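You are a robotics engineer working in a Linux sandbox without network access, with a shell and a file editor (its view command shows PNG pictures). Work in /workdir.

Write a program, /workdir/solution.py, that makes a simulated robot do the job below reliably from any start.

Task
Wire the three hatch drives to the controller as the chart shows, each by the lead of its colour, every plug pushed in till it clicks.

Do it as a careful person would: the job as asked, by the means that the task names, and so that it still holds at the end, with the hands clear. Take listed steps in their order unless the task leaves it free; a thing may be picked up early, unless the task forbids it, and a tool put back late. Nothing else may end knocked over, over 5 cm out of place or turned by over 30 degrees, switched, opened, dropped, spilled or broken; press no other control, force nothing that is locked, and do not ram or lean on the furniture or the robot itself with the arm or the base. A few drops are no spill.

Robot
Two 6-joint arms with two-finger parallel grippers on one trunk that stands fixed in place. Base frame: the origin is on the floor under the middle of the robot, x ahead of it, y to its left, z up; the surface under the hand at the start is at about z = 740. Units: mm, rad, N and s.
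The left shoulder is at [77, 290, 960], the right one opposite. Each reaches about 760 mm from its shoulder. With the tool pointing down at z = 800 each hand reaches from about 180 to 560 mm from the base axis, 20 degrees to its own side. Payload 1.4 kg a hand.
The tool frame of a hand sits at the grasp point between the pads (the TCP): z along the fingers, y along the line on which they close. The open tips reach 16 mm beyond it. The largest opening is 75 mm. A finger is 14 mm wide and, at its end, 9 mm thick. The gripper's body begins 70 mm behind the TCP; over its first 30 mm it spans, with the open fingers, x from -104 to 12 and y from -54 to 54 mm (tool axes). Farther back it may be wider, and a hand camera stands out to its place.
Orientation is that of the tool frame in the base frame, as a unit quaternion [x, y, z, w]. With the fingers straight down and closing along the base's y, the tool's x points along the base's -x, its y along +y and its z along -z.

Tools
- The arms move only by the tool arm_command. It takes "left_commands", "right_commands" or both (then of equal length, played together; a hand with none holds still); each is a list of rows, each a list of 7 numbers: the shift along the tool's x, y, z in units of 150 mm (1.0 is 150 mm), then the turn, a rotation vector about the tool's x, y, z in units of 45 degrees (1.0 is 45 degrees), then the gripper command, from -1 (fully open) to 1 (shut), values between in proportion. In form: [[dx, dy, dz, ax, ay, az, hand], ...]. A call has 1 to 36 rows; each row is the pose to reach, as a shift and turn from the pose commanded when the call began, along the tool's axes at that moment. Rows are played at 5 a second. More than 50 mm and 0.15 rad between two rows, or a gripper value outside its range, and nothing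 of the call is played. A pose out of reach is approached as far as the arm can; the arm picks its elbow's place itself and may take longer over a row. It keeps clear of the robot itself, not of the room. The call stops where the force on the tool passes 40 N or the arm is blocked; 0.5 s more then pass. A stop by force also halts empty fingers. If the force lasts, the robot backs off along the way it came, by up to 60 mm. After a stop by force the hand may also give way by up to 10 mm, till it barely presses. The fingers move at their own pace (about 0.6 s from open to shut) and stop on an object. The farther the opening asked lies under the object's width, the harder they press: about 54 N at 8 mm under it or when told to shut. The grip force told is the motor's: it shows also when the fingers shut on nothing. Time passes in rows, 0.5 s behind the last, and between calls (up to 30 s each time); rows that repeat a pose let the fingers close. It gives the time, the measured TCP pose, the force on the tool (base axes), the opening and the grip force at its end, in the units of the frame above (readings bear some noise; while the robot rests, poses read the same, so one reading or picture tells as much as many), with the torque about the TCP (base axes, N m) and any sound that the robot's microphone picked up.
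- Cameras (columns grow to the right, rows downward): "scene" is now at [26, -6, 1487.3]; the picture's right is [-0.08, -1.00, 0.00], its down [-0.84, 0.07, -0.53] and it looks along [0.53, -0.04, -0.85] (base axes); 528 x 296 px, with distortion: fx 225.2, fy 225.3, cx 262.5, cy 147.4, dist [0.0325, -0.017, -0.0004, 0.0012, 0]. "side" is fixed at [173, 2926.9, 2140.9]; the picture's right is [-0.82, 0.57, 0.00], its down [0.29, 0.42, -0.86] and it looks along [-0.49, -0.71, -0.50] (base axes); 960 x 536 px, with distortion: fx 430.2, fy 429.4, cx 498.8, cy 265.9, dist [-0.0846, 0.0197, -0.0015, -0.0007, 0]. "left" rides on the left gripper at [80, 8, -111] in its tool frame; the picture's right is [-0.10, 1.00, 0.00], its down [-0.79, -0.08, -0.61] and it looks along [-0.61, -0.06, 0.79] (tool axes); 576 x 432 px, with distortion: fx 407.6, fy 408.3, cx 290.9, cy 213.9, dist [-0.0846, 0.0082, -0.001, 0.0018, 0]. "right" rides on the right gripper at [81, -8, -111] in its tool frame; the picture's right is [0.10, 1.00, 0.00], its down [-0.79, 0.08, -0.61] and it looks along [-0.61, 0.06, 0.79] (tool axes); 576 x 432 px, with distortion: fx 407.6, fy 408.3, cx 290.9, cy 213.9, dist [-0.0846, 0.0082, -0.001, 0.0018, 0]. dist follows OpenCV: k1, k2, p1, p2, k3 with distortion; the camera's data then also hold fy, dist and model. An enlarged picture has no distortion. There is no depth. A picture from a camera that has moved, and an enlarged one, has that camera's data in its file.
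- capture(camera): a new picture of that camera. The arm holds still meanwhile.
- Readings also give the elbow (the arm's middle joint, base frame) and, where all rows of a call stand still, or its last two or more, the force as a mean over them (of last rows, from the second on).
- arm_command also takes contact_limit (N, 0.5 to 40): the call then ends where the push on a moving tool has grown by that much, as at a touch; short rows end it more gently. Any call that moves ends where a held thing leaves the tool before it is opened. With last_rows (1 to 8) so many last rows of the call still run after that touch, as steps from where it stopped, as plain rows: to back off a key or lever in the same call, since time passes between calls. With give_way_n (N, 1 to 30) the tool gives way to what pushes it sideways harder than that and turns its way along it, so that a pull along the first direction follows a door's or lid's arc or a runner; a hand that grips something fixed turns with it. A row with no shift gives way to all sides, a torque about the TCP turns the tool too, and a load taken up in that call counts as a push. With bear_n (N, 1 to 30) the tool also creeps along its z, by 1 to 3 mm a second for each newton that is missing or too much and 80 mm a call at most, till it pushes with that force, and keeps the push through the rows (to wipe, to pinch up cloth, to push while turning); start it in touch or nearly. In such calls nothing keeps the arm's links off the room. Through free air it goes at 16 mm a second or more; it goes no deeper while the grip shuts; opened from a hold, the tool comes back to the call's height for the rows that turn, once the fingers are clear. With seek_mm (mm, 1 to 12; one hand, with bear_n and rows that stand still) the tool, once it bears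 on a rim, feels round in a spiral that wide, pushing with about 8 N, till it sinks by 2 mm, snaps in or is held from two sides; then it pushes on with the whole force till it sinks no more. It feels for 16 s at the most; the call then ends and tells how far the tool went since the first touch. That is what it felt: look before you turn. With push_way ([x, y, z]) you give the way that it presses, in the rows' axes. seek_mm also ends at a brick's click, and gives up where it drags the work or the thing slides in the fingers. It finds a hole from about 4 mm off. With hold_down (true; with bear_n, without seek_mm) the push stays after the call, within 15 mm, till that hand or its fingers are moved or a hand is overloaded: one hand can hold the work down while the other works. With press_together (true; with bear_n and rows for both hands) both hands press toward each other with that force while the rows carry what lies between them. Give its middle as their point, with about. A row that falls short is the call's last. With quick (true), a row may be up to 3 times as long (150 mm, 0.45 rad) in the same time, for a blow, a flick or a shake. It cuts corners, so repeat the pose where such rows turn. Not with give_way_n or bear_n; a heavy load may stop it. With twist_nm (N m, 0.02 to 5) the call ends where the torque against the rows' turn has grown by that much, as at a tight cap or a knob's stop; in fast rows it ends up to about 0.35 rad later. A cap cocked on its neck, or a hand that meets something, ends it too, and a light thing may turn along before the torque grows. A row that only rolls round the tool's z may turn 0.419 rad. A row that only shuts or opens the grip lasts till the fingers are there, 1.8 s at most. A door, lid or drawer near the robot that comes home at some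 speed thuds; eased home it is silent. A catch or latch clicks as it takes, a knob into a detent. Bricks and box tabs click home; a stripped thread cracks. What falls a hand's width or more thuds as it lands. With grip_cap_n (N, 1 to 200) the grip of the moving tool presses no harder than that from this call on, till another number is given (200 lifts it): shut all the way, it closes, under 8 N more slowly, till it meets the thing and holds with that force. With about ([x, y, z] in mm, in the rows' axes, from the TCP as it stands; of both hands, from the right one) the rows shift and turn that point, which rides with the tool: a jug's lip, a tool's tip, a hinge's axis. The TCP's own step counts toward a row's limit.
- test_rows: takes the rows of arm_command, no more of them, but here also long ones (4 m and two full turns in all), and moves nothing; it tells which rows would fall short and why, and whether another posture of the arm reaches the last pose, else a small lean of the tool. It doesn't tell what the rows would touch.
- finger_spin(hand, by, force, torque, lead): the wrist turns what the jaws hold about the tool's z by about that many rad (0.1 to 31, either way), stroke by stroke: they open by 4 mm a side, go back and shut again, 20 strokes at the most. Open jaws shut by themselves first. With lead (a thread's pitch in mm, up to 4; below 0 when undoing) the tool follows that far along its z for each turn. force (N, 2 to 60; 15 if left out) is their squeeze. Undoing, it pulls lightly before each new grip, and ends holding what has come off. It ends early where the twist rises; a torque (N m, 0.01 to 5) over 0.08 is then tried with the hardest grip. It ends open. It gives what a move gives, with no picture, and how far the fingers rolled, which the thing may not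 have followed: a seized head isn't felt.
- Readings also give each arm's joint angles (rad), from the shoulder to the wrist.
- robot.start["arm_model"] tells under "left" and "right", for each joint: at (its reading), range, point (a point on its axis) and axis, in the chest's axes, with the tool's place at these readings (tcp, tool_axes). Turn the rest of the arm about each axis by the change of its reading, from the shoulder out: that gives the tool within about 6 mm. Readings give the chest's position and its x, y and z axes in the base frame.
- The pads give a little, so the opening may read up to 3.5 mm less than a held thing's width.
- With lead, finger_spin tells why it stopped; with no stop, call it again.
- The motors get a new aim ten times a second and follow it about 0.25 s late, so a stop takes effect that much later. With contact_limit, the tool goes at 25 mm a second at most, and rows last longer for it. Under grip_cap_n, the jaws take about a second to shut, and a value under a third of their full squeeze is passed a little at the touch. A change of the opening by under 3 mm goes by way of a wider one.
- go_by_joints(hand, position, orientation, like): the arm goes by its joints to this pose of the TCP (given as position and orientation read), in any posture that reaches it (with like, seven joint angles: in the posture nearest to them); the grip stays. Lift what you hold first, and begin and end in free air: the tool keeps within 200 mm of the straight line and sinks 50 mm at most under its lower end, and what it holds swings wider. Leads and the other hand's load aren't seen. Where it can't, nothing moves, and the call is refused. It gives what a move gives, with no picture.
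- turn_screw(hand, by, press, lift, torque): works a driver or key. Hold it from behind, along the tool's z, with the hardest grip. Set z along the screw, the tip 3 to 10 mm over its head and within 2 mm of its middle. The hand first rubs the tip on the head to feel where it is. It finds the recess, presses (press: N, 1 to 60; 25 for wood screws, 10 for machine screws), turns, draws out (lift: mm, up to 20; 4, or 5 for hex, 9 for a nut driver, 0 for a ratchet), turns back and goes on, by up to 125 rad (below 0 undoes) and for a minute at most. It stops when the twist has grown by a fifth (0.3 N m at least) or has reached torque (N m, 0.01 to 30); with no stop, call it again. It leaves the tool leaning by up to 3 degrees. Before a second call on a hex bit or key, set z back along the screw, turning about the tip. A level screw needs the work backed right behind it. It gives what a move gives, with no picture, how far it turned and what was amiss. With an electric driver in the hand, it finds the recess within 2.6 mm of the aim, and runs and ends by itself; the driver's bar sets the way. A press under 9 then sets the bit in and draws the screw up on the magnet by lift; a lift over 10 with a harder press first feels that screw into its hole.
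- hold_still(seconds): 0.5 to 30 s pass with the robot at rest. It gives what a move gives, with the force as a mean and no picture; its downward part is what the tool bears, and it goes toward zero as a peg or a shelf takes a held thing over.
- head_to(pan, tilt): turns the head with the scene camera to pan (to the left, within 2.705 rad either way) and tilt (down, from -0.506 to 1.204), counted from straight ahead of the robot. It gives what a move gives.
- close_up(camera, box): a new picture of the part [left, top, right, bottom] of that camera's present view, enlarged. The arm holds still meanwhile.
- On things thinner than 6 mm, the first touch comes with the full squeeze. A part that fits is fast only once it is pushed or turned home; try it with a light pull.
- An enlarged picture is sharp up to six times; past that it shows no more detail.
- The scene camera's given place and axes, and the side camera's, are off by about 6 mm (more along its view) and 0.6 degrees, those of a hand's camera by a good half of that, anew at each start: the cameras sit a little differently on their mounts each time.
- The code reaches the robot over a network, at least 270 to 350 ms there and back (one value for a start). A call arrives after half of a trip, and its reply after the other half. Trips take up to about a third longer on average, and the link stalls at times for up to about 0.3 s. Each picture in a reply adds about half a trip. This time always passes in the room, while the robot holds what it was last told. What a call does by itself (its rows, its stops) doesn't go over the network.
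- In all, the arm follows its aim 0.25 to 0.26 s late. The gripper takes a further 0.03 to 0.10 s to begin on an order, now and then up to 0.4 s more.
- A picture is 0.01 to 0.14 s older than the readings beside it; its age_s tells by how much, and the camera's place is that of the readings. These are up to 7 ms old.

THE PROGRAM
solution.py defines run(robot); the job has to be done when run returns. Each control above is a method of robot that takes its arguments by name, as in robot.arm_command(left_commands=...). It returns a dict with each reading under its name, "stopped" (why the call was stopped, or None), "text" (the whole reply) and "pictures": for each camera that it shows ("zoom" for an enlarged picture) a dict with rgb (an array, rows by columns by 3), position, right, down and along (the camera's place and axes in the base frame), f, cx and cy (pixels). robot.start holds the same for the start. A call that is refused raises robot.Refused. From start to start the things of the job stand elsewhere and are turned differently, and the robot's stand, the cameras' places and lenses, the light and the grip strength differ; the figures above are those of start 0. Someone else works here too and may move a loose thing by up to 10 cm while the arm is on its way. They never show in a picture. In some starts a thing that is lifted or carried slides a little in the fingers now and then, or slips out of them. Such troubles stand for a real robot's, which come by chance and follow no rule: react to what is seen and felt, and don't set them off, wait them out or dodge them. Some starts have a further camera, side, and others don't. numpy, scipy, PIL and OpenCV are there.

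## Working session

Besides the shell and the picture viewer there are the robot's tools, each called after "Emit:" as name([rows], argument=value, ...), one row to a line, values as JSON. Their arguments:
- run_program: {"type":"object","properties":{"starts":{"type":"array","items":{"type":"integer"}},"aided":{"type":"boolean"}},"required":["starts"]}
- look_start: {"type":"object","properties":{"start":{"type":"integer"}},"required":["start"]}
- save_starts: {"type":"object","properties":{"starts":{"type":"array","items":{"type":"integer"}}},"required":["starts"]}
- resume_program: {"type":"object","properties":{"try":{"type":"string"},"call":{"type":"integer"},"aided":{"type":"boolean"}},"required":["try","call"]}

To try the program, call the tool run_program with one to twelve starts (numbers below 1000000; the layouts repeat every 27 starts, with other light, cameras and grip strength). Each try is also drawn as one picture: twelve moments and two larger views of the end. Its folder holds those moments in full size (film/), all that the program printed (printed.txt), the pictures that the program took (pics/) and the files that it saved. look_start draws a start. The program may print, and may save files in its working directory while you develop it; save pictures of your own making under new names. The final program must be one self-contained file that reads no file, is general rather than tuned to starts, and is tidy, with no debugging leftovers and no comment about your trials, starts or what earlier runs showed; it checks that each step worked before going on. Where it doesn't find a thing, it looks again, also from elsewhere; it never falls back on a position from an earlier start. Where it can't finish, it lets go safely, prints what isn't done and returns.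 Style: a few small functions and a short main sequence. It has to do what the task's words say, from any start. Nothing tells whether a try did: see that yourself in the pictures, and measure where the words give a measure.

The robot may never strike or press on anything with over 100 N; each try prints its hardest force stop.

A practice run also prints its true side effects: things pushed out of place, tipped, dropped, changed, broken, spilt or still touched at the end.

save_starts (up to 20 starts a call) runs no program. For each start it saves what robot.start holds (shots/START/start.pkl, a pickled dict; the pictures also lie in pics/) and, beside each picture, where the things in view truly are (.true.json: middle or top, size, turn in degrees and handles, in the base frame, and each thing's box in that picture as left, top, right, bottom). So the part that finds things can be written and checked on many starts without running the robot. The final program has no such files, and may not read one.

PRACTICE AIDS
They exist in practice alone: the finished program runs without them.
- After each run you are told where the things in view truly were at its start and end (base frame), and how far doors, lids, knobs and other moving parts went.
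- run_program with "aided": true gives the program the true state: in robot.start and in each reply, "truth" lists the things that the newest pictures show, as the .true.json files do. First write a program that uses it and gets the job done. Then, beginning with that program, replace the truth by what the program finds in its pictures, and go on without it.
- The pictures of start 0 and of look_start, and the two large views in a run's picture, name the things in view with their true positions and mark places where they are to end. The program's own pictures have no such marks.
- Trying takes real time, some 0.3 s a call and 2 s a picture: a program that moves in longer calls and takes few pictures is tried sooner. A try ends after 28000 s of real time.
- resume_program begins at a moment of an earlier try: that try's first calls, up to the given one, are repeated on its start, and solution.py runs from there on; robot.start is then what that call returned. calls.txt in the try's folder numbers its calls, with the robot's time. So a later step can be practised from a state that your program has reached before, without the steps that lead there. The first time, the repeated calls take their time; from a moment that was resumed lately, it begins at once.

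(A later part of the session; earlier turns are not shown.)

View /workdir/tmp/m.png

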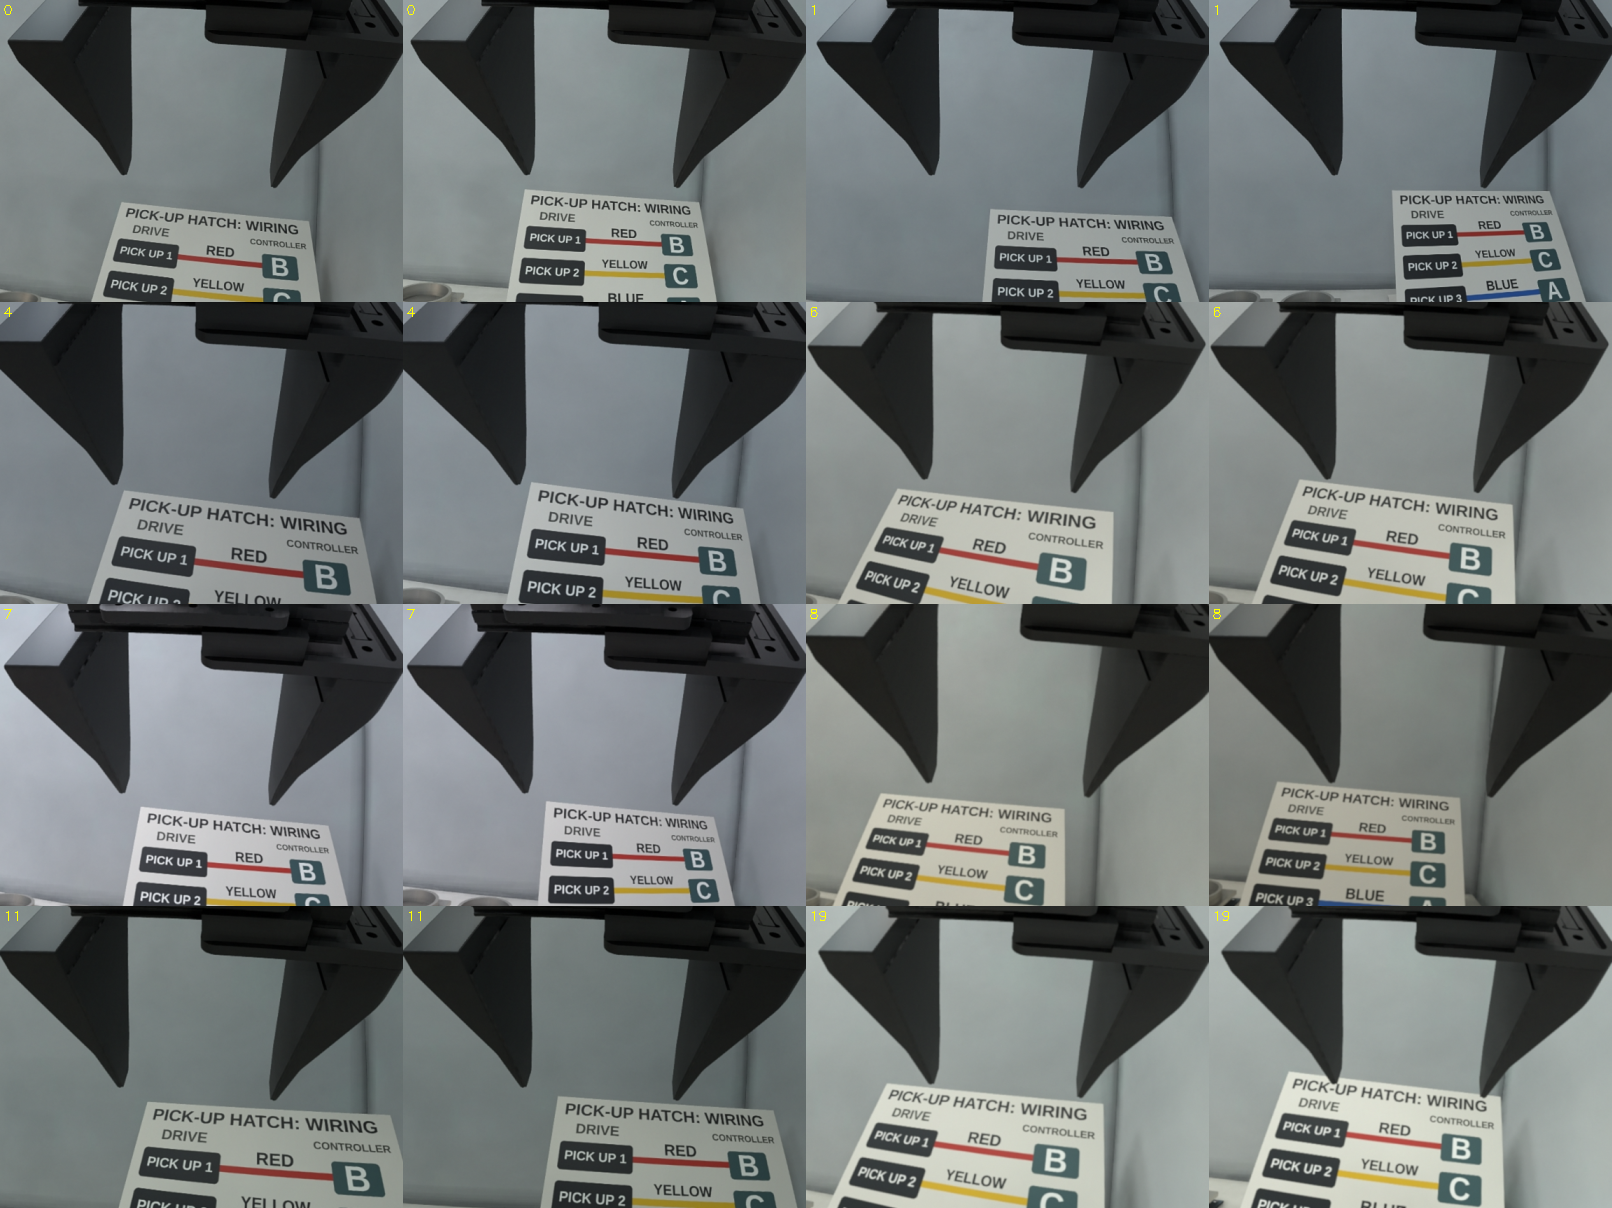

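```bash
cd /workdir && ls -la . dev tmp | head -120 && cat dev/core.py
```

```text
.:
total 36
drwxr-xr-x  8 agent agent 4096 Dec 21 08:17 .
drwxr-xr-x 22 root  root  4096 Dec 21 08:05 ..
drwxr-xr-x  3 agent agent 4096 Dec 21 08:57 dev
drwxr-xr-x  2 agent agent 4096 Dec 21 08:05 pics
drwxr-xr-x 56 agent agent 4096 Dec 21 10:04 runs
drwxr-xr-x 29 agent agent 4096 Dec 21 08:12 shots
-rw-r--r--  1 agent agent  464 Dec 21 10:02 solution.py
drwxr-xr-x  3 agent agent 4096 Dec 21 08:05 start0
drwxr-xr-x  2 agent agent 4096 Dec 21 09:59 tmp

dev:
total 52
drwxr-xr-x 3 agent agent  4096 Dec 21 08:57 .
drwxr-xr-x 8 agent agent  4096 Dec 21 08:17 ..
drwxr-xr-x 2 agent agent  4096 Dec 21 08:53 __pycache__
-rw-r--r-- 1 agent agent  1543 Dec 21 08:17 base.py
-rw-r--r-- 1 agent agent 16848 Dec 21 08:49 core.py
-rw-r--r-- 1 agent agent  2087 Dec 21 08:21 det0.py
-rw-r--r-- 1 agent agent  1506 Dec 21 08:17 kin.py
-rw-r--r-- 1 agent agent   522 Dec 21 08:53 proxy.py
-rw-r--r-- 1 agent agent   795 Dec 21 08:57 replay.py

tmp:
total 13440
drwxr-xr-x 2 agent agent    4096 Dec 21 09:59 .
drwxr-xr-x 8 agent agent    4096 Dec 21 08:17 ..
-rw-r--r-- 1 agent agent   30910 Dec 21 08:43 allx.pkl
-rw-r--r-- 1 agent agent  611046 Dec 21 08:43 ba.pkl
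-rw-r--r-- 1 agent agent    1750 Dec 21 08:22 ba.py
-rw-r--r-- 1 agent agent    3151 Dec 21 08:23 ba2.py
-rw-r--r-- 1 agent agent    3918 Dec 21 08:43 ba3.py
-rw-r--r-- 1 agent agent    2223 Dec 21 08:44 ba4.py
-rw-r--r-- 1 agent agent    2283 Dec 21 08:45 ba5.py
-rw-r--r-- 1 agent agent  206571 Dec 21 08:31 ba_out.pkl
-rw-r--r-- 1 agent agent     920 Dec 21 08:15 err.py
-rw-r--r-- 1 agent agent     935 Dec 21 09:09 face.py
-rw-r--r-- 1 agent agent    1103 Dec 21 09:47 feas.py
-rw-r--r-- 1 agent agent    1165 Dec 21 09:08 fing.py
-rw-r--r-- 1 agent agent    1425 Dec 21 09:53 fric.py
-rw-r--r-- 1 agent agent 2378627 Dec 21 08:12 hands.png
-rw-r--r-- 1 agent agent    4928 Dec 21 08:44 layouts.pkl
-rw-r--r-- 1 agent agent 2135919 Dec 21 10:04 m.png
-rw-r--r-- 1 agent agent  295064 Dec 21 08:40 m2.png
-rw-r--r-- 1 agent agent     802 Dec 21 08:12 mont.py
-rw-r--r-- 1 agent agent   21943 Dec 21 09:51 poses.pkl
-rw-r--r-- 1 agent agent    1050 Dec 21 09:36 poses.py
-rw-r--r-- 1 agent agent     939 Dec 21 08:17 reach.py
-rw-r--r-- 1 agent agent 2595887 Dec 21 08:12 scenes0.png
-rw-r--r-- 1 agent agent 2748600 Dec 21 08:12 scenes1.png
-rw-r--r-- 1 agent agent 2620916 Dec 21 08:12 scenes2.png
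-rw-r--r-- 1 agent agent    1304 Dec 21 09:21 stiff.py
-rw-r--r-- 1 agent agent     641 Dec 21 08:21 t1.py
-rw-r--r-- 1 agent agent    1075 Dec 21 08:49 t2.py
-rw-r--r-- 1 agent agent    1078 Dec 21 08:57 t3.py
-rw-r--r-- 1 agent agent    1381 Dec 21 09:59 t4.py
-rw-r--r-- 1 agent agent    1827 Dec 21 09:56 tips.py
import cv2
import numpy as np
from scipy import ndimage
from scipy.spatial.transform import Rotation

TABLE = 740.0
PLUG_LEVEL = TABLE + 7.5
SOCKET_LEVEL = TABLE + 41.0
RING_RADIUS = 9.0
COLOURS = ("red", "yellow", "blue")
JOINTS = [0, 1, 3, 4, 5, 6]
UP = np.array([0.0, 0.0, 1.0])
BODY = np.array([15.0, 7.5, 7.5]); EDGE = 1.5

def turn(vector):
    vector = np.asarray(vector, float)
    angle = np.linalg.norm(vector, axis=-1)[..., None, None] + 1e-12
    cross = np.cross(np.eye(3), vector[..., None, :]) / angle
    return np.eye(3) + np.sin(angle) * cross + (1 - np.cos(angle)) * cross @ cross

def turn_vector(matrix):
    return Rotation.from_matrix(matrix).as_rotvec()

def frame(yaw, pitch=0.0, roll=0.0):
    yaw, pitch, roll = np.radians([yaw, pitch, roll])
    return turn([0, 0, yaw]) @ turn([roll, 0, 0]) @ turn([0, -pitch, 0])

def hand_axes(yaw, pitch=0.0, roll=0.0):
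    return frame(yaw, pitch, roll) * [-1, 1, -1]

def minimise(misfit, x, rounds):
    """Robust Gauss-Newton; misfit gives (measurement errors, prior errors) in standard deviations."""
    for left in range(rounds, 0, -1):
        errors, priors = misfit(x)
        both = np.r_[errors, priors]
        slopes = np.array([(np.concatenate(misfit(x + step)) - both) * 1e3 for step in 1e-3 * np.eye(len(x))]).T
        weights = np.r_[1 / np.hypot(1, errors / (2 * left)), np.ones(len(priors))]
        x = x - np.linalg.lstsq(slopes * weights[:, None], both * weights, rcond=None)[0]
    return x

class Picture:
    def __init__(self, data, posture):
        self.rgb, self.f, self.centre = data["rgb"], data["f"], np.array([data["cx"], data["cy"]])
        if "dist" in data:
            lens = lambda fy: np.array([[self.f, 0, data["cx"]], [0, fy, data["cy"]], [0, 0, 1]])
            self.rgb = cv2.undistort(self.rgb, lens(data["fy"]), np.array(data["dist"], float), None, lens(self.f))
        self.told = np.array(data["position"]), np.array([data["right"], data["down"], data["along"]]).T
        self.position, self.axes = self.told
        self.posture = posture

    def project(self, points):
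        local = (np.asarray(points) - self.position) @ self.axes
        return self.centre + self.f * local[..., :2] / local[..., 2:], local[..., 2]

    def on_level(self, pixels, level):
        flat = (np.asarray(pixels) - self.centre) / self.f
        rays = np.concatenate([flat, np.ones_like(flat[..., :1])], -1) @ self.axes.T
        depth = (level - self.position[2]) / rays[..., 2]
        return self.position + rays * depth[..., None], depth

    def strength(self, colour):
        r, g, b = cv2.GaussianBlur(self.rgb.astype(np.float32), (0, 0), 0.7).transpose(2, 0, 1) + 4
        top = np.maximum(np.maximum(r, g), np.maximum(b, 45))
        if colour == "red":
            return (r - np.maximum(g, b)) / top * (g - b < 0.25 * r)
        if colour == "yellow":
            return (np.minimum(r, 1.15 * g) - b) / top * (g - b > 0.25 * r) * (r > 0.9 * g)
        return 1.3 * (b - np.maximum(1.1 * r, g)) / top * (r < 0.6 * b)

def find_rings(picture):
    grey = cv2.resize(picture.rgb.astype(np.float32).mean(2), None, fx=3, fy=3, interpolation=cv2.INTER_CUBIC)
    grey = cv2.GaussianBlur(grey, (0, 0), 1.2)
    groups = []
    for level in np.geomspace(25, 200, 22):
        outlines, links = cv2.findContours((grey > level).astype(np.uint8), cv2.RETR_CCOMP, cv2.CHAIN_APPROX_NONE)
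        for hole, link in zip(outlines, links[0] if outlines else []):
            outer = outlines[link[3]]
            if link[3] < 0 or len(outer) < 48 or not 0.04 < cv2.contourArea(hole) / cv2.contourArea(outer) < 0.32:
                continue
            centre, size, angle = cv2.fitEllipse(outer)
            to_circle = 2 * turn([0, 0, np.radians(angle)])[:2, :2] / np.maximum(size, 1e-3)
            rim, inner = (outer[:, 0] - centre) @ to_circle, (hole[:, 0] - centre) @ to_circle
            radii = [np.linalg.norm(points - points.mean(0), axis=1) for points in (rim, inner)]
            if radii[0].std() < 0.035 and radii[1].std() < 0.16 * radii[1].mean() and np.linalg.norm(inner.mean(0)) < 0.13:
                ring = np.r_[np.array(centre) - 1, max(size) / 2] / 3
                same = [group for group in groups if np.linalg.norm(group[0][:2] - ring[:2]) < ring[2] / 2]
                same[0].append(ring) if same else groups.append([ring])
    return [np.median(group, 0) for group in groups]

def sample(image, pixels):
    return ndimage.map_coordinates(image, [pixels[..., 1], pixels[..., 0]], order=1, cval=np.nan)

def fit_outline(picture, image, outline, start, spread, reach, step):
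    """Fit a model to the edges where image falls by step. outline(x) gives (points(x), outward normals, margins)."""
    x = np.array(start, float)
    for span in np.geomspace(reach, 0.5, 6):
        points, normals, margin = outline(x)
        pixels, depth = picture.project(points(x))
        scale = picture.f / depth.mean()
        width = max(1.0, 0.15 * scale)
        offsets = np.arange(-(span * scale + 2 * width), span * scale + 2 * width, width / 4)
        rim = pixels + normals * (margin * picture.f / depth)[:, None]
        profile = sample(image, rim[:, None] + normals[:, None] * offsets[:, None])
        fall = np.nan_to_num(-ndimage.gaussian_filter1d(profile, 4, axis=1, order=1, mode="nearest") * 10)
        best = (fall * np.exp(-0.5 * (offsets / offsets[-1]) ** 2)).argmax(1)
        seen = fall[np.arange(len(best)), best] > step
        edges = rim + normals * offsets[best, None]

        def misfit(x):
            pixels, depth = picture.project(points(x))
            gaps = ((edges - pixels) * normals).sum(1) - margin * picture.f / depth
            return gaps[seen] / max(0.5, 0.2 * span * scale), (x - start) / spread
        x = minimise(misfit, x, 2)
    return x, (np.abs(misfit(x)[0]) < 2.5).sum() / len(seen), (edges, seen)


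def body_outline(picture, pose, body=None, edge=None):
    def outline(x):
        E = EDGE if edge is None else edge
        corners = lambda x: pose(x)[0] + (CORNERS * ((BODY if body is None else body(x)) - E)) @ pose(x)[1].T
        pixels = picture.project(corners(x))[0]
        first = cv2.convexHull(pixels.astype(np.float32), returnPoints=False)[:, 0]
        second = np.roll(first, -1)
        normals = (pixels[second] - pixels[first])[:, ::-1] * [1, -1]
        normals /= np.linalg.norm(normals, axis=1)[:, None]
        share = np.linspace(0.06, 0.94, 12)[:, None, None]
        points = lambda x: ((1 - share) * corners(x)[first] + share * corners(x)[second]).reshape(-1, 3)
        return points, np.tile(normals, (12, 1)), E
    return outline

def rough_plugs(picture, colour):
    """Middle and heading of each thick piece of that colour, as if it lay on the table."""
    grid = np.stack(np.meshgrid(np.arange(120., 700), np.arange(-650., 650), [PLUG_LEVEL], indexing="ij"), -1)[:, :, 0]
    pixels, depth = picture.project(grid)
    mask = (sample(picture.strength(colour), pixels) > 0.3) & (depth > 0)
    room = ndimage.distance_transform_edt(mask)
    labels, count = ndimage.label(room > 6.2)
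    for label in range(1, count + 1):
        core = grid[labels == label]
        if not 8 < len(core) < 500:
            continue
        middle = np.average(core, 0, room[labels == label] - 6)
        near = grid[mask] - middle
        distance = np.linalg.norm(near, axis=1)
        tail = near[(distance > 20) & (distance < 29)]
        if len(tail):
            ways = np.radians(np.arange(0, 360, 4))
            along, across = tail[:, :2] @ [np.cos(ways), np.sin(ways)], tail[:, :2] @ [-np.sin(ways), np.cos(ways)]
            score = ((along < 0) * np.exp(-(across / 4) ** 2)).sum(0)
            yield middle, np.degrees(ways[score.argmax()])

def find_plugs(picture, colour):
    found = []
    for middle, heading in rough_plugs(picture, colour):
        pose = lambda x: (x[:3], frame(x[3]))
        x, share, dbg = fit_outline(picture, picture.strength(colour), body_outline(picture, pose), [*middle, heading], [5, 5, 0.3, 15], 3, 0.08)
        found.append((x, share, dbg))
    return found

class Arm:
    SPREAD = np.r_[1.5, 2.5, 2.5, 3, 2, 2.5, 0.1, 0.2, 0.6, 0.5, [1.0] * 6, 2, 2, 4, 0.3, 0.3, 0.3]
    USUAL = np.r_[[0] * 6, 0.02, 0.08, 0.4, 0.2, [0] * 12]

    def __init__(self, robot, side, state):
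        self.robot, self.side, self.state = robot, side, state
        model, chest = robot.start["arm_model"][side], np.array(robot.start["chest position"])
        self.at, self.limits, self.pivots, self.spindles = (np.array(model[key])[JOINTS] for key in ("at", "range", "point", "axis"))
        self.pivots += chest
        self.home = model["tcp"] + chest, np.array(model["tool_axes"]).T
        self.sign = 1 if side == "left" else -1
        self.errors = self.USUAL.copy()
        self.grip = -1.0
        self.marks, self.sightings = [], []

    def read(self, name):
        return np.array(self.state[f"{self.side}_{name}"])

    def posture(self, angles):
        axes, shift, pivots, spindles = np.eye(3), np.zeros(3), [], []
        for pivot, spindle, step in zip(self.pivots, self.spindles, turn(self.spindles * (angles - self.at)[:, None])):
            pivots.append(axes @ pivot + shift)
            spindles.append(axes @ spindle)
            axes, shift = axes @ step, axes @ (pivot - step @ pivot) + shift
        pivots, spindles, tcp = np.array(pivots), np.array(spindles), axes @ self.home[0] + shift
        weights = np.array([(pivots[1] + pivots[2]) / 2, (pivots[2] + pivots[3]) / 2, pivots[4], pivots[5], 0.6 * pivots[5] + 0.4 * tcp])
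        levers = np.cross(weights - pivots[:, None], -UP) @ spindles[..., None]
        loads = np.triu(levers[..., 0], -1) @ [0.012, 0.01, 0.004, 0.004, 0.007]
        return dict(angles=angles, pivots=pivots, spindles=spindles, tcp=tcp, axes=axes @ self.home[1], loads=loads)

    def angles_for(self, position, axes):
        angles = np.array([0, 0.8, 1.0, 1.2, 1.57, 0])
        for _ in range(30):
            now = self.posture(angles)
            gap = np.r_[position - now["tcp"], 200 * turn_vector(axes @ now["axes"].T)]
            if np.abs(gap).max() < 0.2:
                return angles
            slopes = np.c_[np.cross(now["spindles"], now["tcp"] - now["pivots"]), 200 * now["spindles"]]
            step = np.linalg.solve(slopes @ slopes.T + 25 * np.eye(6), slopes @ gap)
            angles = angles + step * min(1, 0.5 / np.abs(step).max())
        return None

    def bend(self, posture, errors):
        """Turn and shift that take a pose as read to the true one."""
        sag = np.r_[0, errors[6:10], 0] * (posture["loads"] - [0, 7, 4.5, 0, 0, 0])
        slips = np.radians(errors[:6] + sag + errors[10:16] * (posture["angles"] - [0, 0.4, 1.3, 1, 1.57, 0]))
        axes, shift = np.eye(3), np.zeros(posture["tcp"].shape)[..., None]
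        for step, pivot in zip(np.moveaxis(turn(posture["spindles"] * slips[..., None]), -3, 0), np.moveaxis(posture["pivots"], -2, 0)[..., None]):
            axes, shift = axes @ step, axes @ (pivot - step @ pivot) + shift
        return axes, shift[..., 0]

    def camera_pose(self, posture, position, axes, errors):
        bend, shift = self.bend(posture, errors)
        return (bend @ (position + axes @ errors[16:19])[..., None])[..., 0] + shift, bend @ axes @ turn(np.radians(errors[19:22]))

    def told_pose(self):
        return self.read("position"), Rotation.from_quat(self.read("orientation")).as_matrix()

    def now(self):
        return self.posture(self.read("joint angles")[JOINTS])

    def pose(self):
        bend, shift = self.bend(self.now(), self.errors)
        position, axes = self.told_pose()
        return bend @ position + shift, bend @ axes

    def place(self, picture):
        picture.position, picture.axes = self.camera_pose(picture.posture, *picture.told, self.errors)
        return picture

    def look(self):
        self.last = self.place(Picture(self.robot.capture(camera=self.side)["pictures"][self.side], self.now()))
        return self.last

    def zoom(self, point, width):
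        lens = self.robot.start["pictures"][self.side]
        told, axes = self.told_pose()
        mount = Picture(lens, None).told
        p0, a0 = np.array(self.robot.start[self.side + "_position"]), Rotation.from_quat(self.robot.start[self.side + "_orientation"]).as_matrix()
        position, axes = self.camera_pose(self.now(), told + axes @ a0.T @ (mount[0] - p0), axes @ a0.T @ mount[1], self.errors)
        local = (point - position) @ axes
        flat = local[:2] / local[2]
        pixel = [lens["cx"], lens["cy"]] + lens["f"] * flat * (1 + lens["dist"][0] * flat @ flat)
        size = np.array(lens["rgb"].shape[1::-1])
        half = size / 2 * np.clip(width * lens["f"] / local[2] / size[0], 1 / 6, 1)
        pixel = np.clip(pixel, half, size - half)
        reply = self.robot.close_up(camera=self.side, box=[int(v) for v in np.r_[pixel - half, pixel + half]])
        return self.place(Picture(reply["pictures"]["zoom"], self.now()))

    def note(self, picture):
        seen = [("ring", ring[:2], SOCKET_LEVEL, ring[2]) for ring in find_rings(picture)]
        seen += [(colour, picture.project(x[:3])[0], PLUG_LEVEL, None) for colour in COLOURS for x, share, _ in find_plugs(picture, colour) if share > 0.6]
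        for kind, pixel, level, radius in seen:
            point, depth = picture.on_level(pixel, level)
            if depth < 0 or radius and not 0.8 < radius * depth / picture.f / RING_RADIUS < 1.35:
                continue
            same = [k for k, mark in enumerate(self.marks) if mark[0] == kind and np.linalg.norm((mark[1] - point) * [0.6, 1, 1]) < 30]
            if not same:
                self.marks.append([kind, point])
            self.sightings.append((picture, same[0] if same else len(self.marks) - 1, pixel))
        if self.sightings:
            self.calibrate()
        self.place(picture)

    def calibrate(self):
        pictures, which, pixels = zip(*self.sightings)
        postures = {key: np.array([p.posture[key] for p in pictures]) for key in pictures[0].posture}
        told = [np.array([p.told[k] for p in pictures]) for k in (0, 1)]
        flat = np.array([(pixel - p.centre) / p.f for p, pixel in zip(pictures, pixels)])
        marks = np.array([mark[1] for mark in self.marks])
        usual = self.posture(np.array([0, 0.8, 1.0, 1.1, 1.57, 0]))

        def misfit(x):
            errors, points = x[:22], np.c_[x[22:].reshape(-1, 2), marks[:, 2]]
            position, axes = self.camera_pose(postures, *told, errors)
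            local = ((points[list(which)] - position)[:, None] @ axes)[:, 0]
            bend, shift = self.bend(usual, errors)
            return (local[:, :2] / local[:, 2:] - flat).ravel() / 0.003, np.r_[(errors - self.USUAL) / self.SPREAD, (bend @ usual["tcp"] + shift - usual["tcp"]) / 3]
        x = minimise(misfit, np.r_[self.errors, marks[:, :2].ravel()], 4)
        self.errors = x[:22]; self.rms = np.median(np.abs(misfit(x)[0]))
        for mark, place in zip(self.marks, x[22:].reshape(-1, 2)):
            mark[1][:2] = place

    def as_told(self, position, axes):
        posture = self.now()
        for _ in range(2):
            bend, shift = self.bend(posture, self.errors)
            told = bend.T @ (position - shift), bend.T @ axes
            angles = self.angles_for(*told)
            if angles is not None:
                posture = self.posture(angles)
        return told

    def send(self, shift, spin, pace=30, rest=0, **options):
        count = int(np.clip(np.ceil(max(np.linalg.norm(shift) / pace, np.linalg.norm(spin) / 0.12)), 1, 36 - rest))
        shares = np.minimum(np.arange(1, count + rest + 1) / count, 1)
        rows = [[*(share * shift / 150), *(share * spin / (np.pi / 4)), self.grip] for share in shares]
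        reply = self.robot.arm_command(**{self.side + "_commands": np.array(rows).tolist()}, **options)
        self.state.update(reply)
        return reply

    def move(self, position, axes, within=None, **options):
        position, axes = self.as_told(position, axes)
        for k in range(6 if within else 1):
            here, facing = self.told_pose()
            if k and np.linalg.norm(position - here) < within:
                break
            reply = self.send((position - here) @ facing, turn_vector(facing.T @ axes), **options)
            if DEBUG: print('   mv', k, np.round(self.told_pose()[0] - position, 1), np.round(np.degrees(turn_vector(self.told_pose()[1] @ axes.T)), 1), self.read('force'), reply['stopped'])
            if reply["stopped"]:
                break
        return reply

    def open_to(self, width):
        self.grip = 1 - 2 * width / 75
        return self.send(np.zeros(3), np.zeros(3))
DEBUG = False
```

```bash
cd /workdir && cat dev/proxy.py dev/replay.py tmp/mont.py tmp/t4.py tmp/tips.py solution.py
```

```text
import pickle, numpy as np
np.set_printoptions(precision=1,suppress=True,linewidth=190)
class Proxy:
    def __init__(s,robot): s._r=robot; s.start=robot.start; s.Refused=robot.Refused; s.log=[('start',{},robot.start)]; s.truth={}
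    def __getattr__(s,n):
        def f(**k):
            r=getattr(s._r,n)(**k); s.log.append((n,k,r)); return r
        return f
    def plugs(s,c): return [t['centre'] for t in s.log[-1][2].get('truth',[]) if t['name']==c+' plug']
    def save(s): pickle.dump(s.log,open('log.pkl','wb'))
import pickle,numpy as np
from core import *
np.set_printoptions(precision=1,suppress=True,linewidth=190)
class R: pass
def replay(run,notes=6):
    log=pickle.load(open(f'/workdir/runs/{run}/log.pkl','rb')); rob=R(); rob.start=log[0][2]; st=dict(rob.start); arms={h:Arm(rob,h,st) for h in('left','right')}; out=[]; cnt={'left':0,'right':0}
    for i,(n,k,r) in enumerate(log):
        if 'left_position' in r: st.update(r)
        if n in('capture','close_up') and k['camera'] in arms:
            a=arms[k['camera']]; p=a.place(Picture(r['pictures']['zoom' if n=='close_up' else a.side],a.now())); p.kind=n; p.i=i; p.side=a.side; p.truth=r.get('truth'); p.hand=a.pose()
            if n=='capture' and cnt[a.side]<notes: a.note(p); cnt[a.side]+=1
            out.append(p)
    return arms,out
import sys,cv2,numpy as np
def mont(files,out,cols,scale=1.0,labels=None):
    ims=[cv2.imread(f) if isinstance(f,str) else f for f in files]
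    ims=[cv2.resize(i,None,fx=scale,fy=scale,interpolation=cv2.INTER_CUBIC if scale>1 else cv2.INTER_AREA) for i in ims]
    h=max(i.shape[0] for i in ims); w=max(i.shape[1] for i in ims)
    rows=(len(ims)+cols-1)//cols
    M=np.zeros((rows*h,cols*w,3),np.uint8)
    for k,i in enumerate(ims):
        i=i.copy()
        l=labels[k] if labels else (files[k].split('/')[-1] if isinstance(files[k],str) else str(k))
        cv2.putText(i,l,(3,14),0,0.45,(0,255,255),1)
        M[k//cols*h:k//cols*h+i.shape[0],k%cols*w:k%cols*w+i.shape[1]]=i
    cv2.imwrite(out,M)
if __name__=='__main__':
    mont(sys.argv[4:],sys.argv[1],int(sys.argv[2]),float(sys.argv[3]))
import sys,glob; sys.path.insert(0,'dev')
import core
from replay import *
from mont import mont
np.set_printoptions(precision=2)
arms,pics=replay('013_start0')
a=arms['left']; print(a.errors[16:])
def chroma(p,c):
    r,g,b=cv2.GaussianBlur(p.rgb.astype('f4'),(0,0),1).transpose(2,0,1)
    v={'blue':b-np.maximum(r,g),'red':r-np.maximum(g,b),'yellow':np.minimum(r,g)-b}[c]
    return v/np.percentile(v[p.strength(c)>.3],70)
ims=[]
zs=[p for p in pics if p.kind=='close_up']
for k,p in enumerate(zs[:14]):
    hp,hA=p.hand; t=[t for t in p.truth if t['name']=='blue plug'][0]
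    if k<4: c0=np.array([430.4,381.5,747.5]); h=92
    else: c0=hp+hA@[-3.9,0,18]; h=92 if k<6 else 0
    for name,img in(('ratio',p.strength('blue')),('lin',chroma(p,'blue'))):
        pose=lambda x:(x[:3],frame(x[3],x[4],x[5]))
        x,sh,(e,seen)=fit_outline(p,img,body_outline(p,pose,lambda x:np.array([15,7.5,7.5]),2),[*c0,h,0,0],[9,9,9,5,8,3],4,.08)
        print(k,name,x,round(sh,2),'tool',(x[:3]-hp)@hA,t['centre'],t['tilt'])
    im=p.rgb[...,::-1].copy()
    for q in e[seen]: cv2.circle(im,tuple(q.astype(int)),1,(0,255,255),-1)
    cor=p.project(x[:3]+(CORNERS*[15,7.5,7.5])@pose(x)[1].T)[0]
    for q in cor: cv2.circle(im,tuple(q.astype(int)),2,(0,0,255),-1)
    u,v=cor.mean(0).astype(int); ims.append(cv2.getRectSubPix(im,(260,300),(float(u),float(v))))
mont(ims[:10],'tmp/m.png',5,1.3)
import sys,glob; sys.path.insert(0,'dev')
from replay import *
np.set_printoptions(precision=1)
P=pickle.load(open('tmp/poses.pkl','rb')); res={'left':[],'right':[]}; crops=[]
for s in range(27):
    run=glob.glob(f'runs/00[678]_start{s}')[0].split('/')[1]
    arms,pics=replay(run,0)
    for side in('left','right'):
        ps=[p for p in pics if p.side==side and p.kind=='capture']; a=arms[side]
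        g=np.max([p.rgb.astype('f4').min(2) for p in ps],0)
        p=ps[0]; tcp,A=p.posture['tcp'],p.posture['axes']
        log0=a.robot.start; tp=np.array(log0[side+'_position']); tA=Rotation.from_quat(log0[side+'_orientation']).as_matrix()
        q=Picture(log0['pictures'][side],None); q.position,q.axes=tA.T@(q.position-tp),tA.T@q.axes
        tips=[]
        for sg in(-1,1):
            px=q.project([6,sg*37.5,16])[0]; u,v=px.astype(int); c=g[v-30:v+30,u-30:u+30]
            if s<6: crops.append(cv2.cvtColor(c.astype('u1'),cv2.COLOR_GRAY2BGR))
            c=cv2.resize(c,None,fx=4,fy=4,interpolation=cv2.INTER_CUBIC); m=c<(np.percentile(c,5)+np.median(c))/2
            r,k=np.nonzero(m); top=r.min(); tips.append(np.array([u-30,v-30])+(np.array([k[r<top+12].mean(),top])-1.5)/4)
        rays=np.c_[(np.array(tips)-q.centre)/q.f,[1,1]]
        e=P[s]['errors'][side]; pos=q.position+q.axes@e[16:19]; ax=q.axes@turn(np.radians(e[19:22]))
        r=rays@ax.T; # find depths so that difference is (0,77,0)
        d=np.linalg.lstsq(np.c_[-r[0],r[1]],[0,78,0],rcond=None)[0]; mid=(r[0]*d[0]+r[1]*d[1])/2
        r0=rays@q.axes.T; d=np.linalg.lstsq(np.c_[-r0[0],r0[1]],[0,78,0],rcond=None)[0]; mid0=(r0[0]*d[0]+r0[1]*d[1])/2
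        res[side].append(np.r_[q.position+mid0,pos+mid])
for side in res: R_=np.array(res[side]); print(side,R_.mean(0),R_.std(0)); print(R_[:8])
from mont import mont
mont(crops,'tmp/m.png',8,3)
import sys; sys.path.insert(0,'/workdir/dev')
import core
from core import *
from proxy import Proxy
def run(robot):
    robot=Proxy(robot)
    try: go(robot)
    finally: robot.save()
def go(robot):
    st=dict(robot.start); a=Arm(robot,'left',st); b=Arm(robot,'right',st)
    a.move(np.array([280,380,980.]),hand_axes(0,0))
    for p,yaw,pitch in[((380,-280,1030),0,62),((360,-200,1060),-10,55)]:
        b.move(np.array(p,float),hand_axes(yaw,pitch)); b.look()
```

```bash
cd /workdir && ls runs | tr '\n' ' '; ls runs/017* runs/013*; ls runs/013_start0/pics | head -50; cat tmp/feas.py tmp/stiff.py tmp/fric.py
```

```text
002_start1 004_start0 005_start0 005_start11 005_start2 005_start22 006_start0 006_start1 006_start10 006_start11 006_start2 006_start3 006_start4 006_start5 006_start6 006_start7 006_start8 006_start9 007_start12 007_start13 007_start14 007_start15 007_start16 007_start17 007_start18 007_start19 007_start20 007_start21 007_start22 007_start23 008_start24 008_start25 008_start26 009_start0 010_start0 011_start0 012_start0 013_start0 014_start0 015_start0 016_start0 017_start0 018_start0 018_start1 018_start11 018_start12 018_start19 018_start2 018_start21 018_start24 018_start4 018_start6 018_start7 018_start8 runs/013_start0:
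calls.txt
film
film.png
log.pkl
pics
printed.txt
solution.py

runs/017_start0:
calls.txt
film
film.png
log.pkl
pics
printed.txt
solution.py
000_left.json
000_left.png
000_right.json
000_right.png
000_scene.json
000_scene.png
000_side.json
000_side.png
003_left.json
003_left.png
006_left.json
006_left.png
008_left.json
008_left.png
011_left.json
011_left.png
013_left.json
013_left.png
016_left.json
016_left.png
019_zoom.json
019_zoom.png
023_zoom.json
023_zoom.png
024_left.json
024_left.png
032_zoom.json
032_zoom.png
034_zoom.json
034_zoom.png
037_zoom.json
037_zoom.png
039_zoom.json
039_zoom.png
042_left.json
042_left.png
046_left.json
046_left.png
047_zoom.json
047_zoom.png
051_left.json
051_left.png
052_zoom.json
052_zoom.png
054_left.json
054_left.png
055_zoom.json
055_zoom.png
058_zoom.json
058_zoom.png
import sys; sys.path.insert(0,'dev')
from replay import *
rob=R(); rob.start=pickle.load(open('shots/0/start.pkl','rb')); a=Arm(rob,'left',dict(rob.start))
print(a.pivots,a.home[0])
def margin(p,A):
    q=a.angles_for(p,A)
    if q is None: return -9,None
    m=np.minimum(q-a.limits[:,0],a.limits[:,1]-q); return m.min(),m.argmin()
def G(P): return np.array([6,0,16])-hand_axes(0,P).T@[-9,0,-4.5]
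print('insert: margins at d=15 / d=70 / d=70+45up')
for P in(30,38,45):
  for x in(450,500,550):
    print(P,x,' '.join(f"{y}:"+'/'.join('%.2f[%s]'%margin(np.array([x-d,y,782+u])-hand_axes(0,P)@G(P),hand_axes(0,P)) for d,u in((15,0),(70,45))) for y in(-60,50,140,235,300,435)))
print('max heading for pick')
for P in(0,20,30,38,45):
  print('pitch',P,'x=',list(range(230,560,50)))
  for y in(100,150,200,250,300,350,400,450,500):
    row=[]
    for x in range(230,560,50):
        ok=[h for h in range(0,150,5) if all(margin(np.array([x,y,747.+u])-hand_axes(h,P)@G(P),hand_axes(h,P))[0]>.05 for u in(0,40))]
        row.append(f"{min(ok):3d}-{max(ok):3d}" if ok else '   -   ')
    print(y,' '.join(row))
import sys; sys.path.insert(0,'dev')
from replay import *
np.set_printoptions(precision=2)
log=pickle.load(open('runs/013_start0/log.pkl','rb'))[:78]+pickle.load(open('runs/014_start0/log.pkl','rb'))[1:]
rob=R(); rob.start=log[0][2]; st=dict(rob.start); a=Arm(rob,'left',st)
print(a.limits)
for mode in('cmd','meas'):
    st.update(rob.start)
    p,A=a.told_pose(); D=[];T=[];Q=[]
    for i,(n,k,r) in enumerate(log):
        if n=='arm_command' and 'left_commands' in k:
            row=np.array(k['left_commands'][-1]); B=A if mode=='cmd' else a.told_pose()[1]
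            p=p+B@row[:3]*150; A=turn(B@row[3:6]*np.pi/4)@A
            st.update(r); now=a.now()
            J=np.c_[np.cross(now['spindles'],now['tcp']-now['pivots'])/1000,now['spindles']]
            tau=-J@np.r_[a.read('force'),a.read('ft_torque')]
            tp,tA=a.told_pose()
            q=a.angles_for(p-tp+now['tcp'],A@tA.T@now['axes'])
            if q is None: continue
            D.append(q-now['angles']);T.append(tau);Q.append(now['angles'])
            if mode=='cmd' and (i<48 or i%4==0): print(i,p-tp,np.degrees(q-now['angles']),tau)
    D=np.array(D);T=np.array(T)
    for j in range(6):
        s=slice(-35,None)
        c=np.polyfit(D[s,j],T[s,j],1); print(mode,j,c,np.std(T[s,j]-np.polyval(c,D[s,j])),np.ptp(D[s,j]))
import sys,glob; sys.path.insert(0,'dev')
from replay import *
np.set_printoptions(precision=2)
def series(run,side):
    log=pickle.load(open(f'runs/{run}/log.pkl','rb'))
    rob=R(); rob.start=log[0][2]; st=dict(rob.start); a=Arm(rob,side,st)
    p,A=a.told_pose(); out=[]; last=a.now()['angles']; qc=last
    for i,(n,k,r) in enumerate(log):
        if n=='arm_command' and side+'_commands' in k:
            if r['stopped']: break
            row=np.array(k[side+'_commands'][-1])
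            p=p+A@row[:3]*150; A=turn(A@row[3:6]*np.pi/4)@A
            st.update(r); now=a.now(); tp,tA=a.told_pose()
            q=a.angles_for(p-tp+now['tcp'],A@tA.T@now['axes'])
            if q is None: break
            out.append((i,np.degrees(q-qc),np.degrees(now['angles']-last),np.degrees(q-now['angles']),now['loads'])); last=now['angles']; qc=q
    return out
for i,dc,dq,lag,ld in series('013_start0','left')[:30]: print(i,dc,dq,lag)
for run in('005_start0','005_start2','005_start11','005_start22'):
  for side in('left','right'):
    s=series(run,side)
    if len(s)<5: continue
    dq=np.array([x[2] for x in s]); lag=np.array([x[3] for x in s])
    res=[]
    for j in range(6):
        m=np.abs(dq[:,j])>2; X=np.c_[np.sign(dq[m,j]),np.ones(m.sum())]; c=np.linalg.lstsq(X,lag[m,j],rcond=None)[0]; res.append((*c,np.std(lag[m,j]-X@c)))
    res=np.array(res); print(run,side,len(s),'f',res[:,0],'off',res[:,1],'sd',res[:,2])
```

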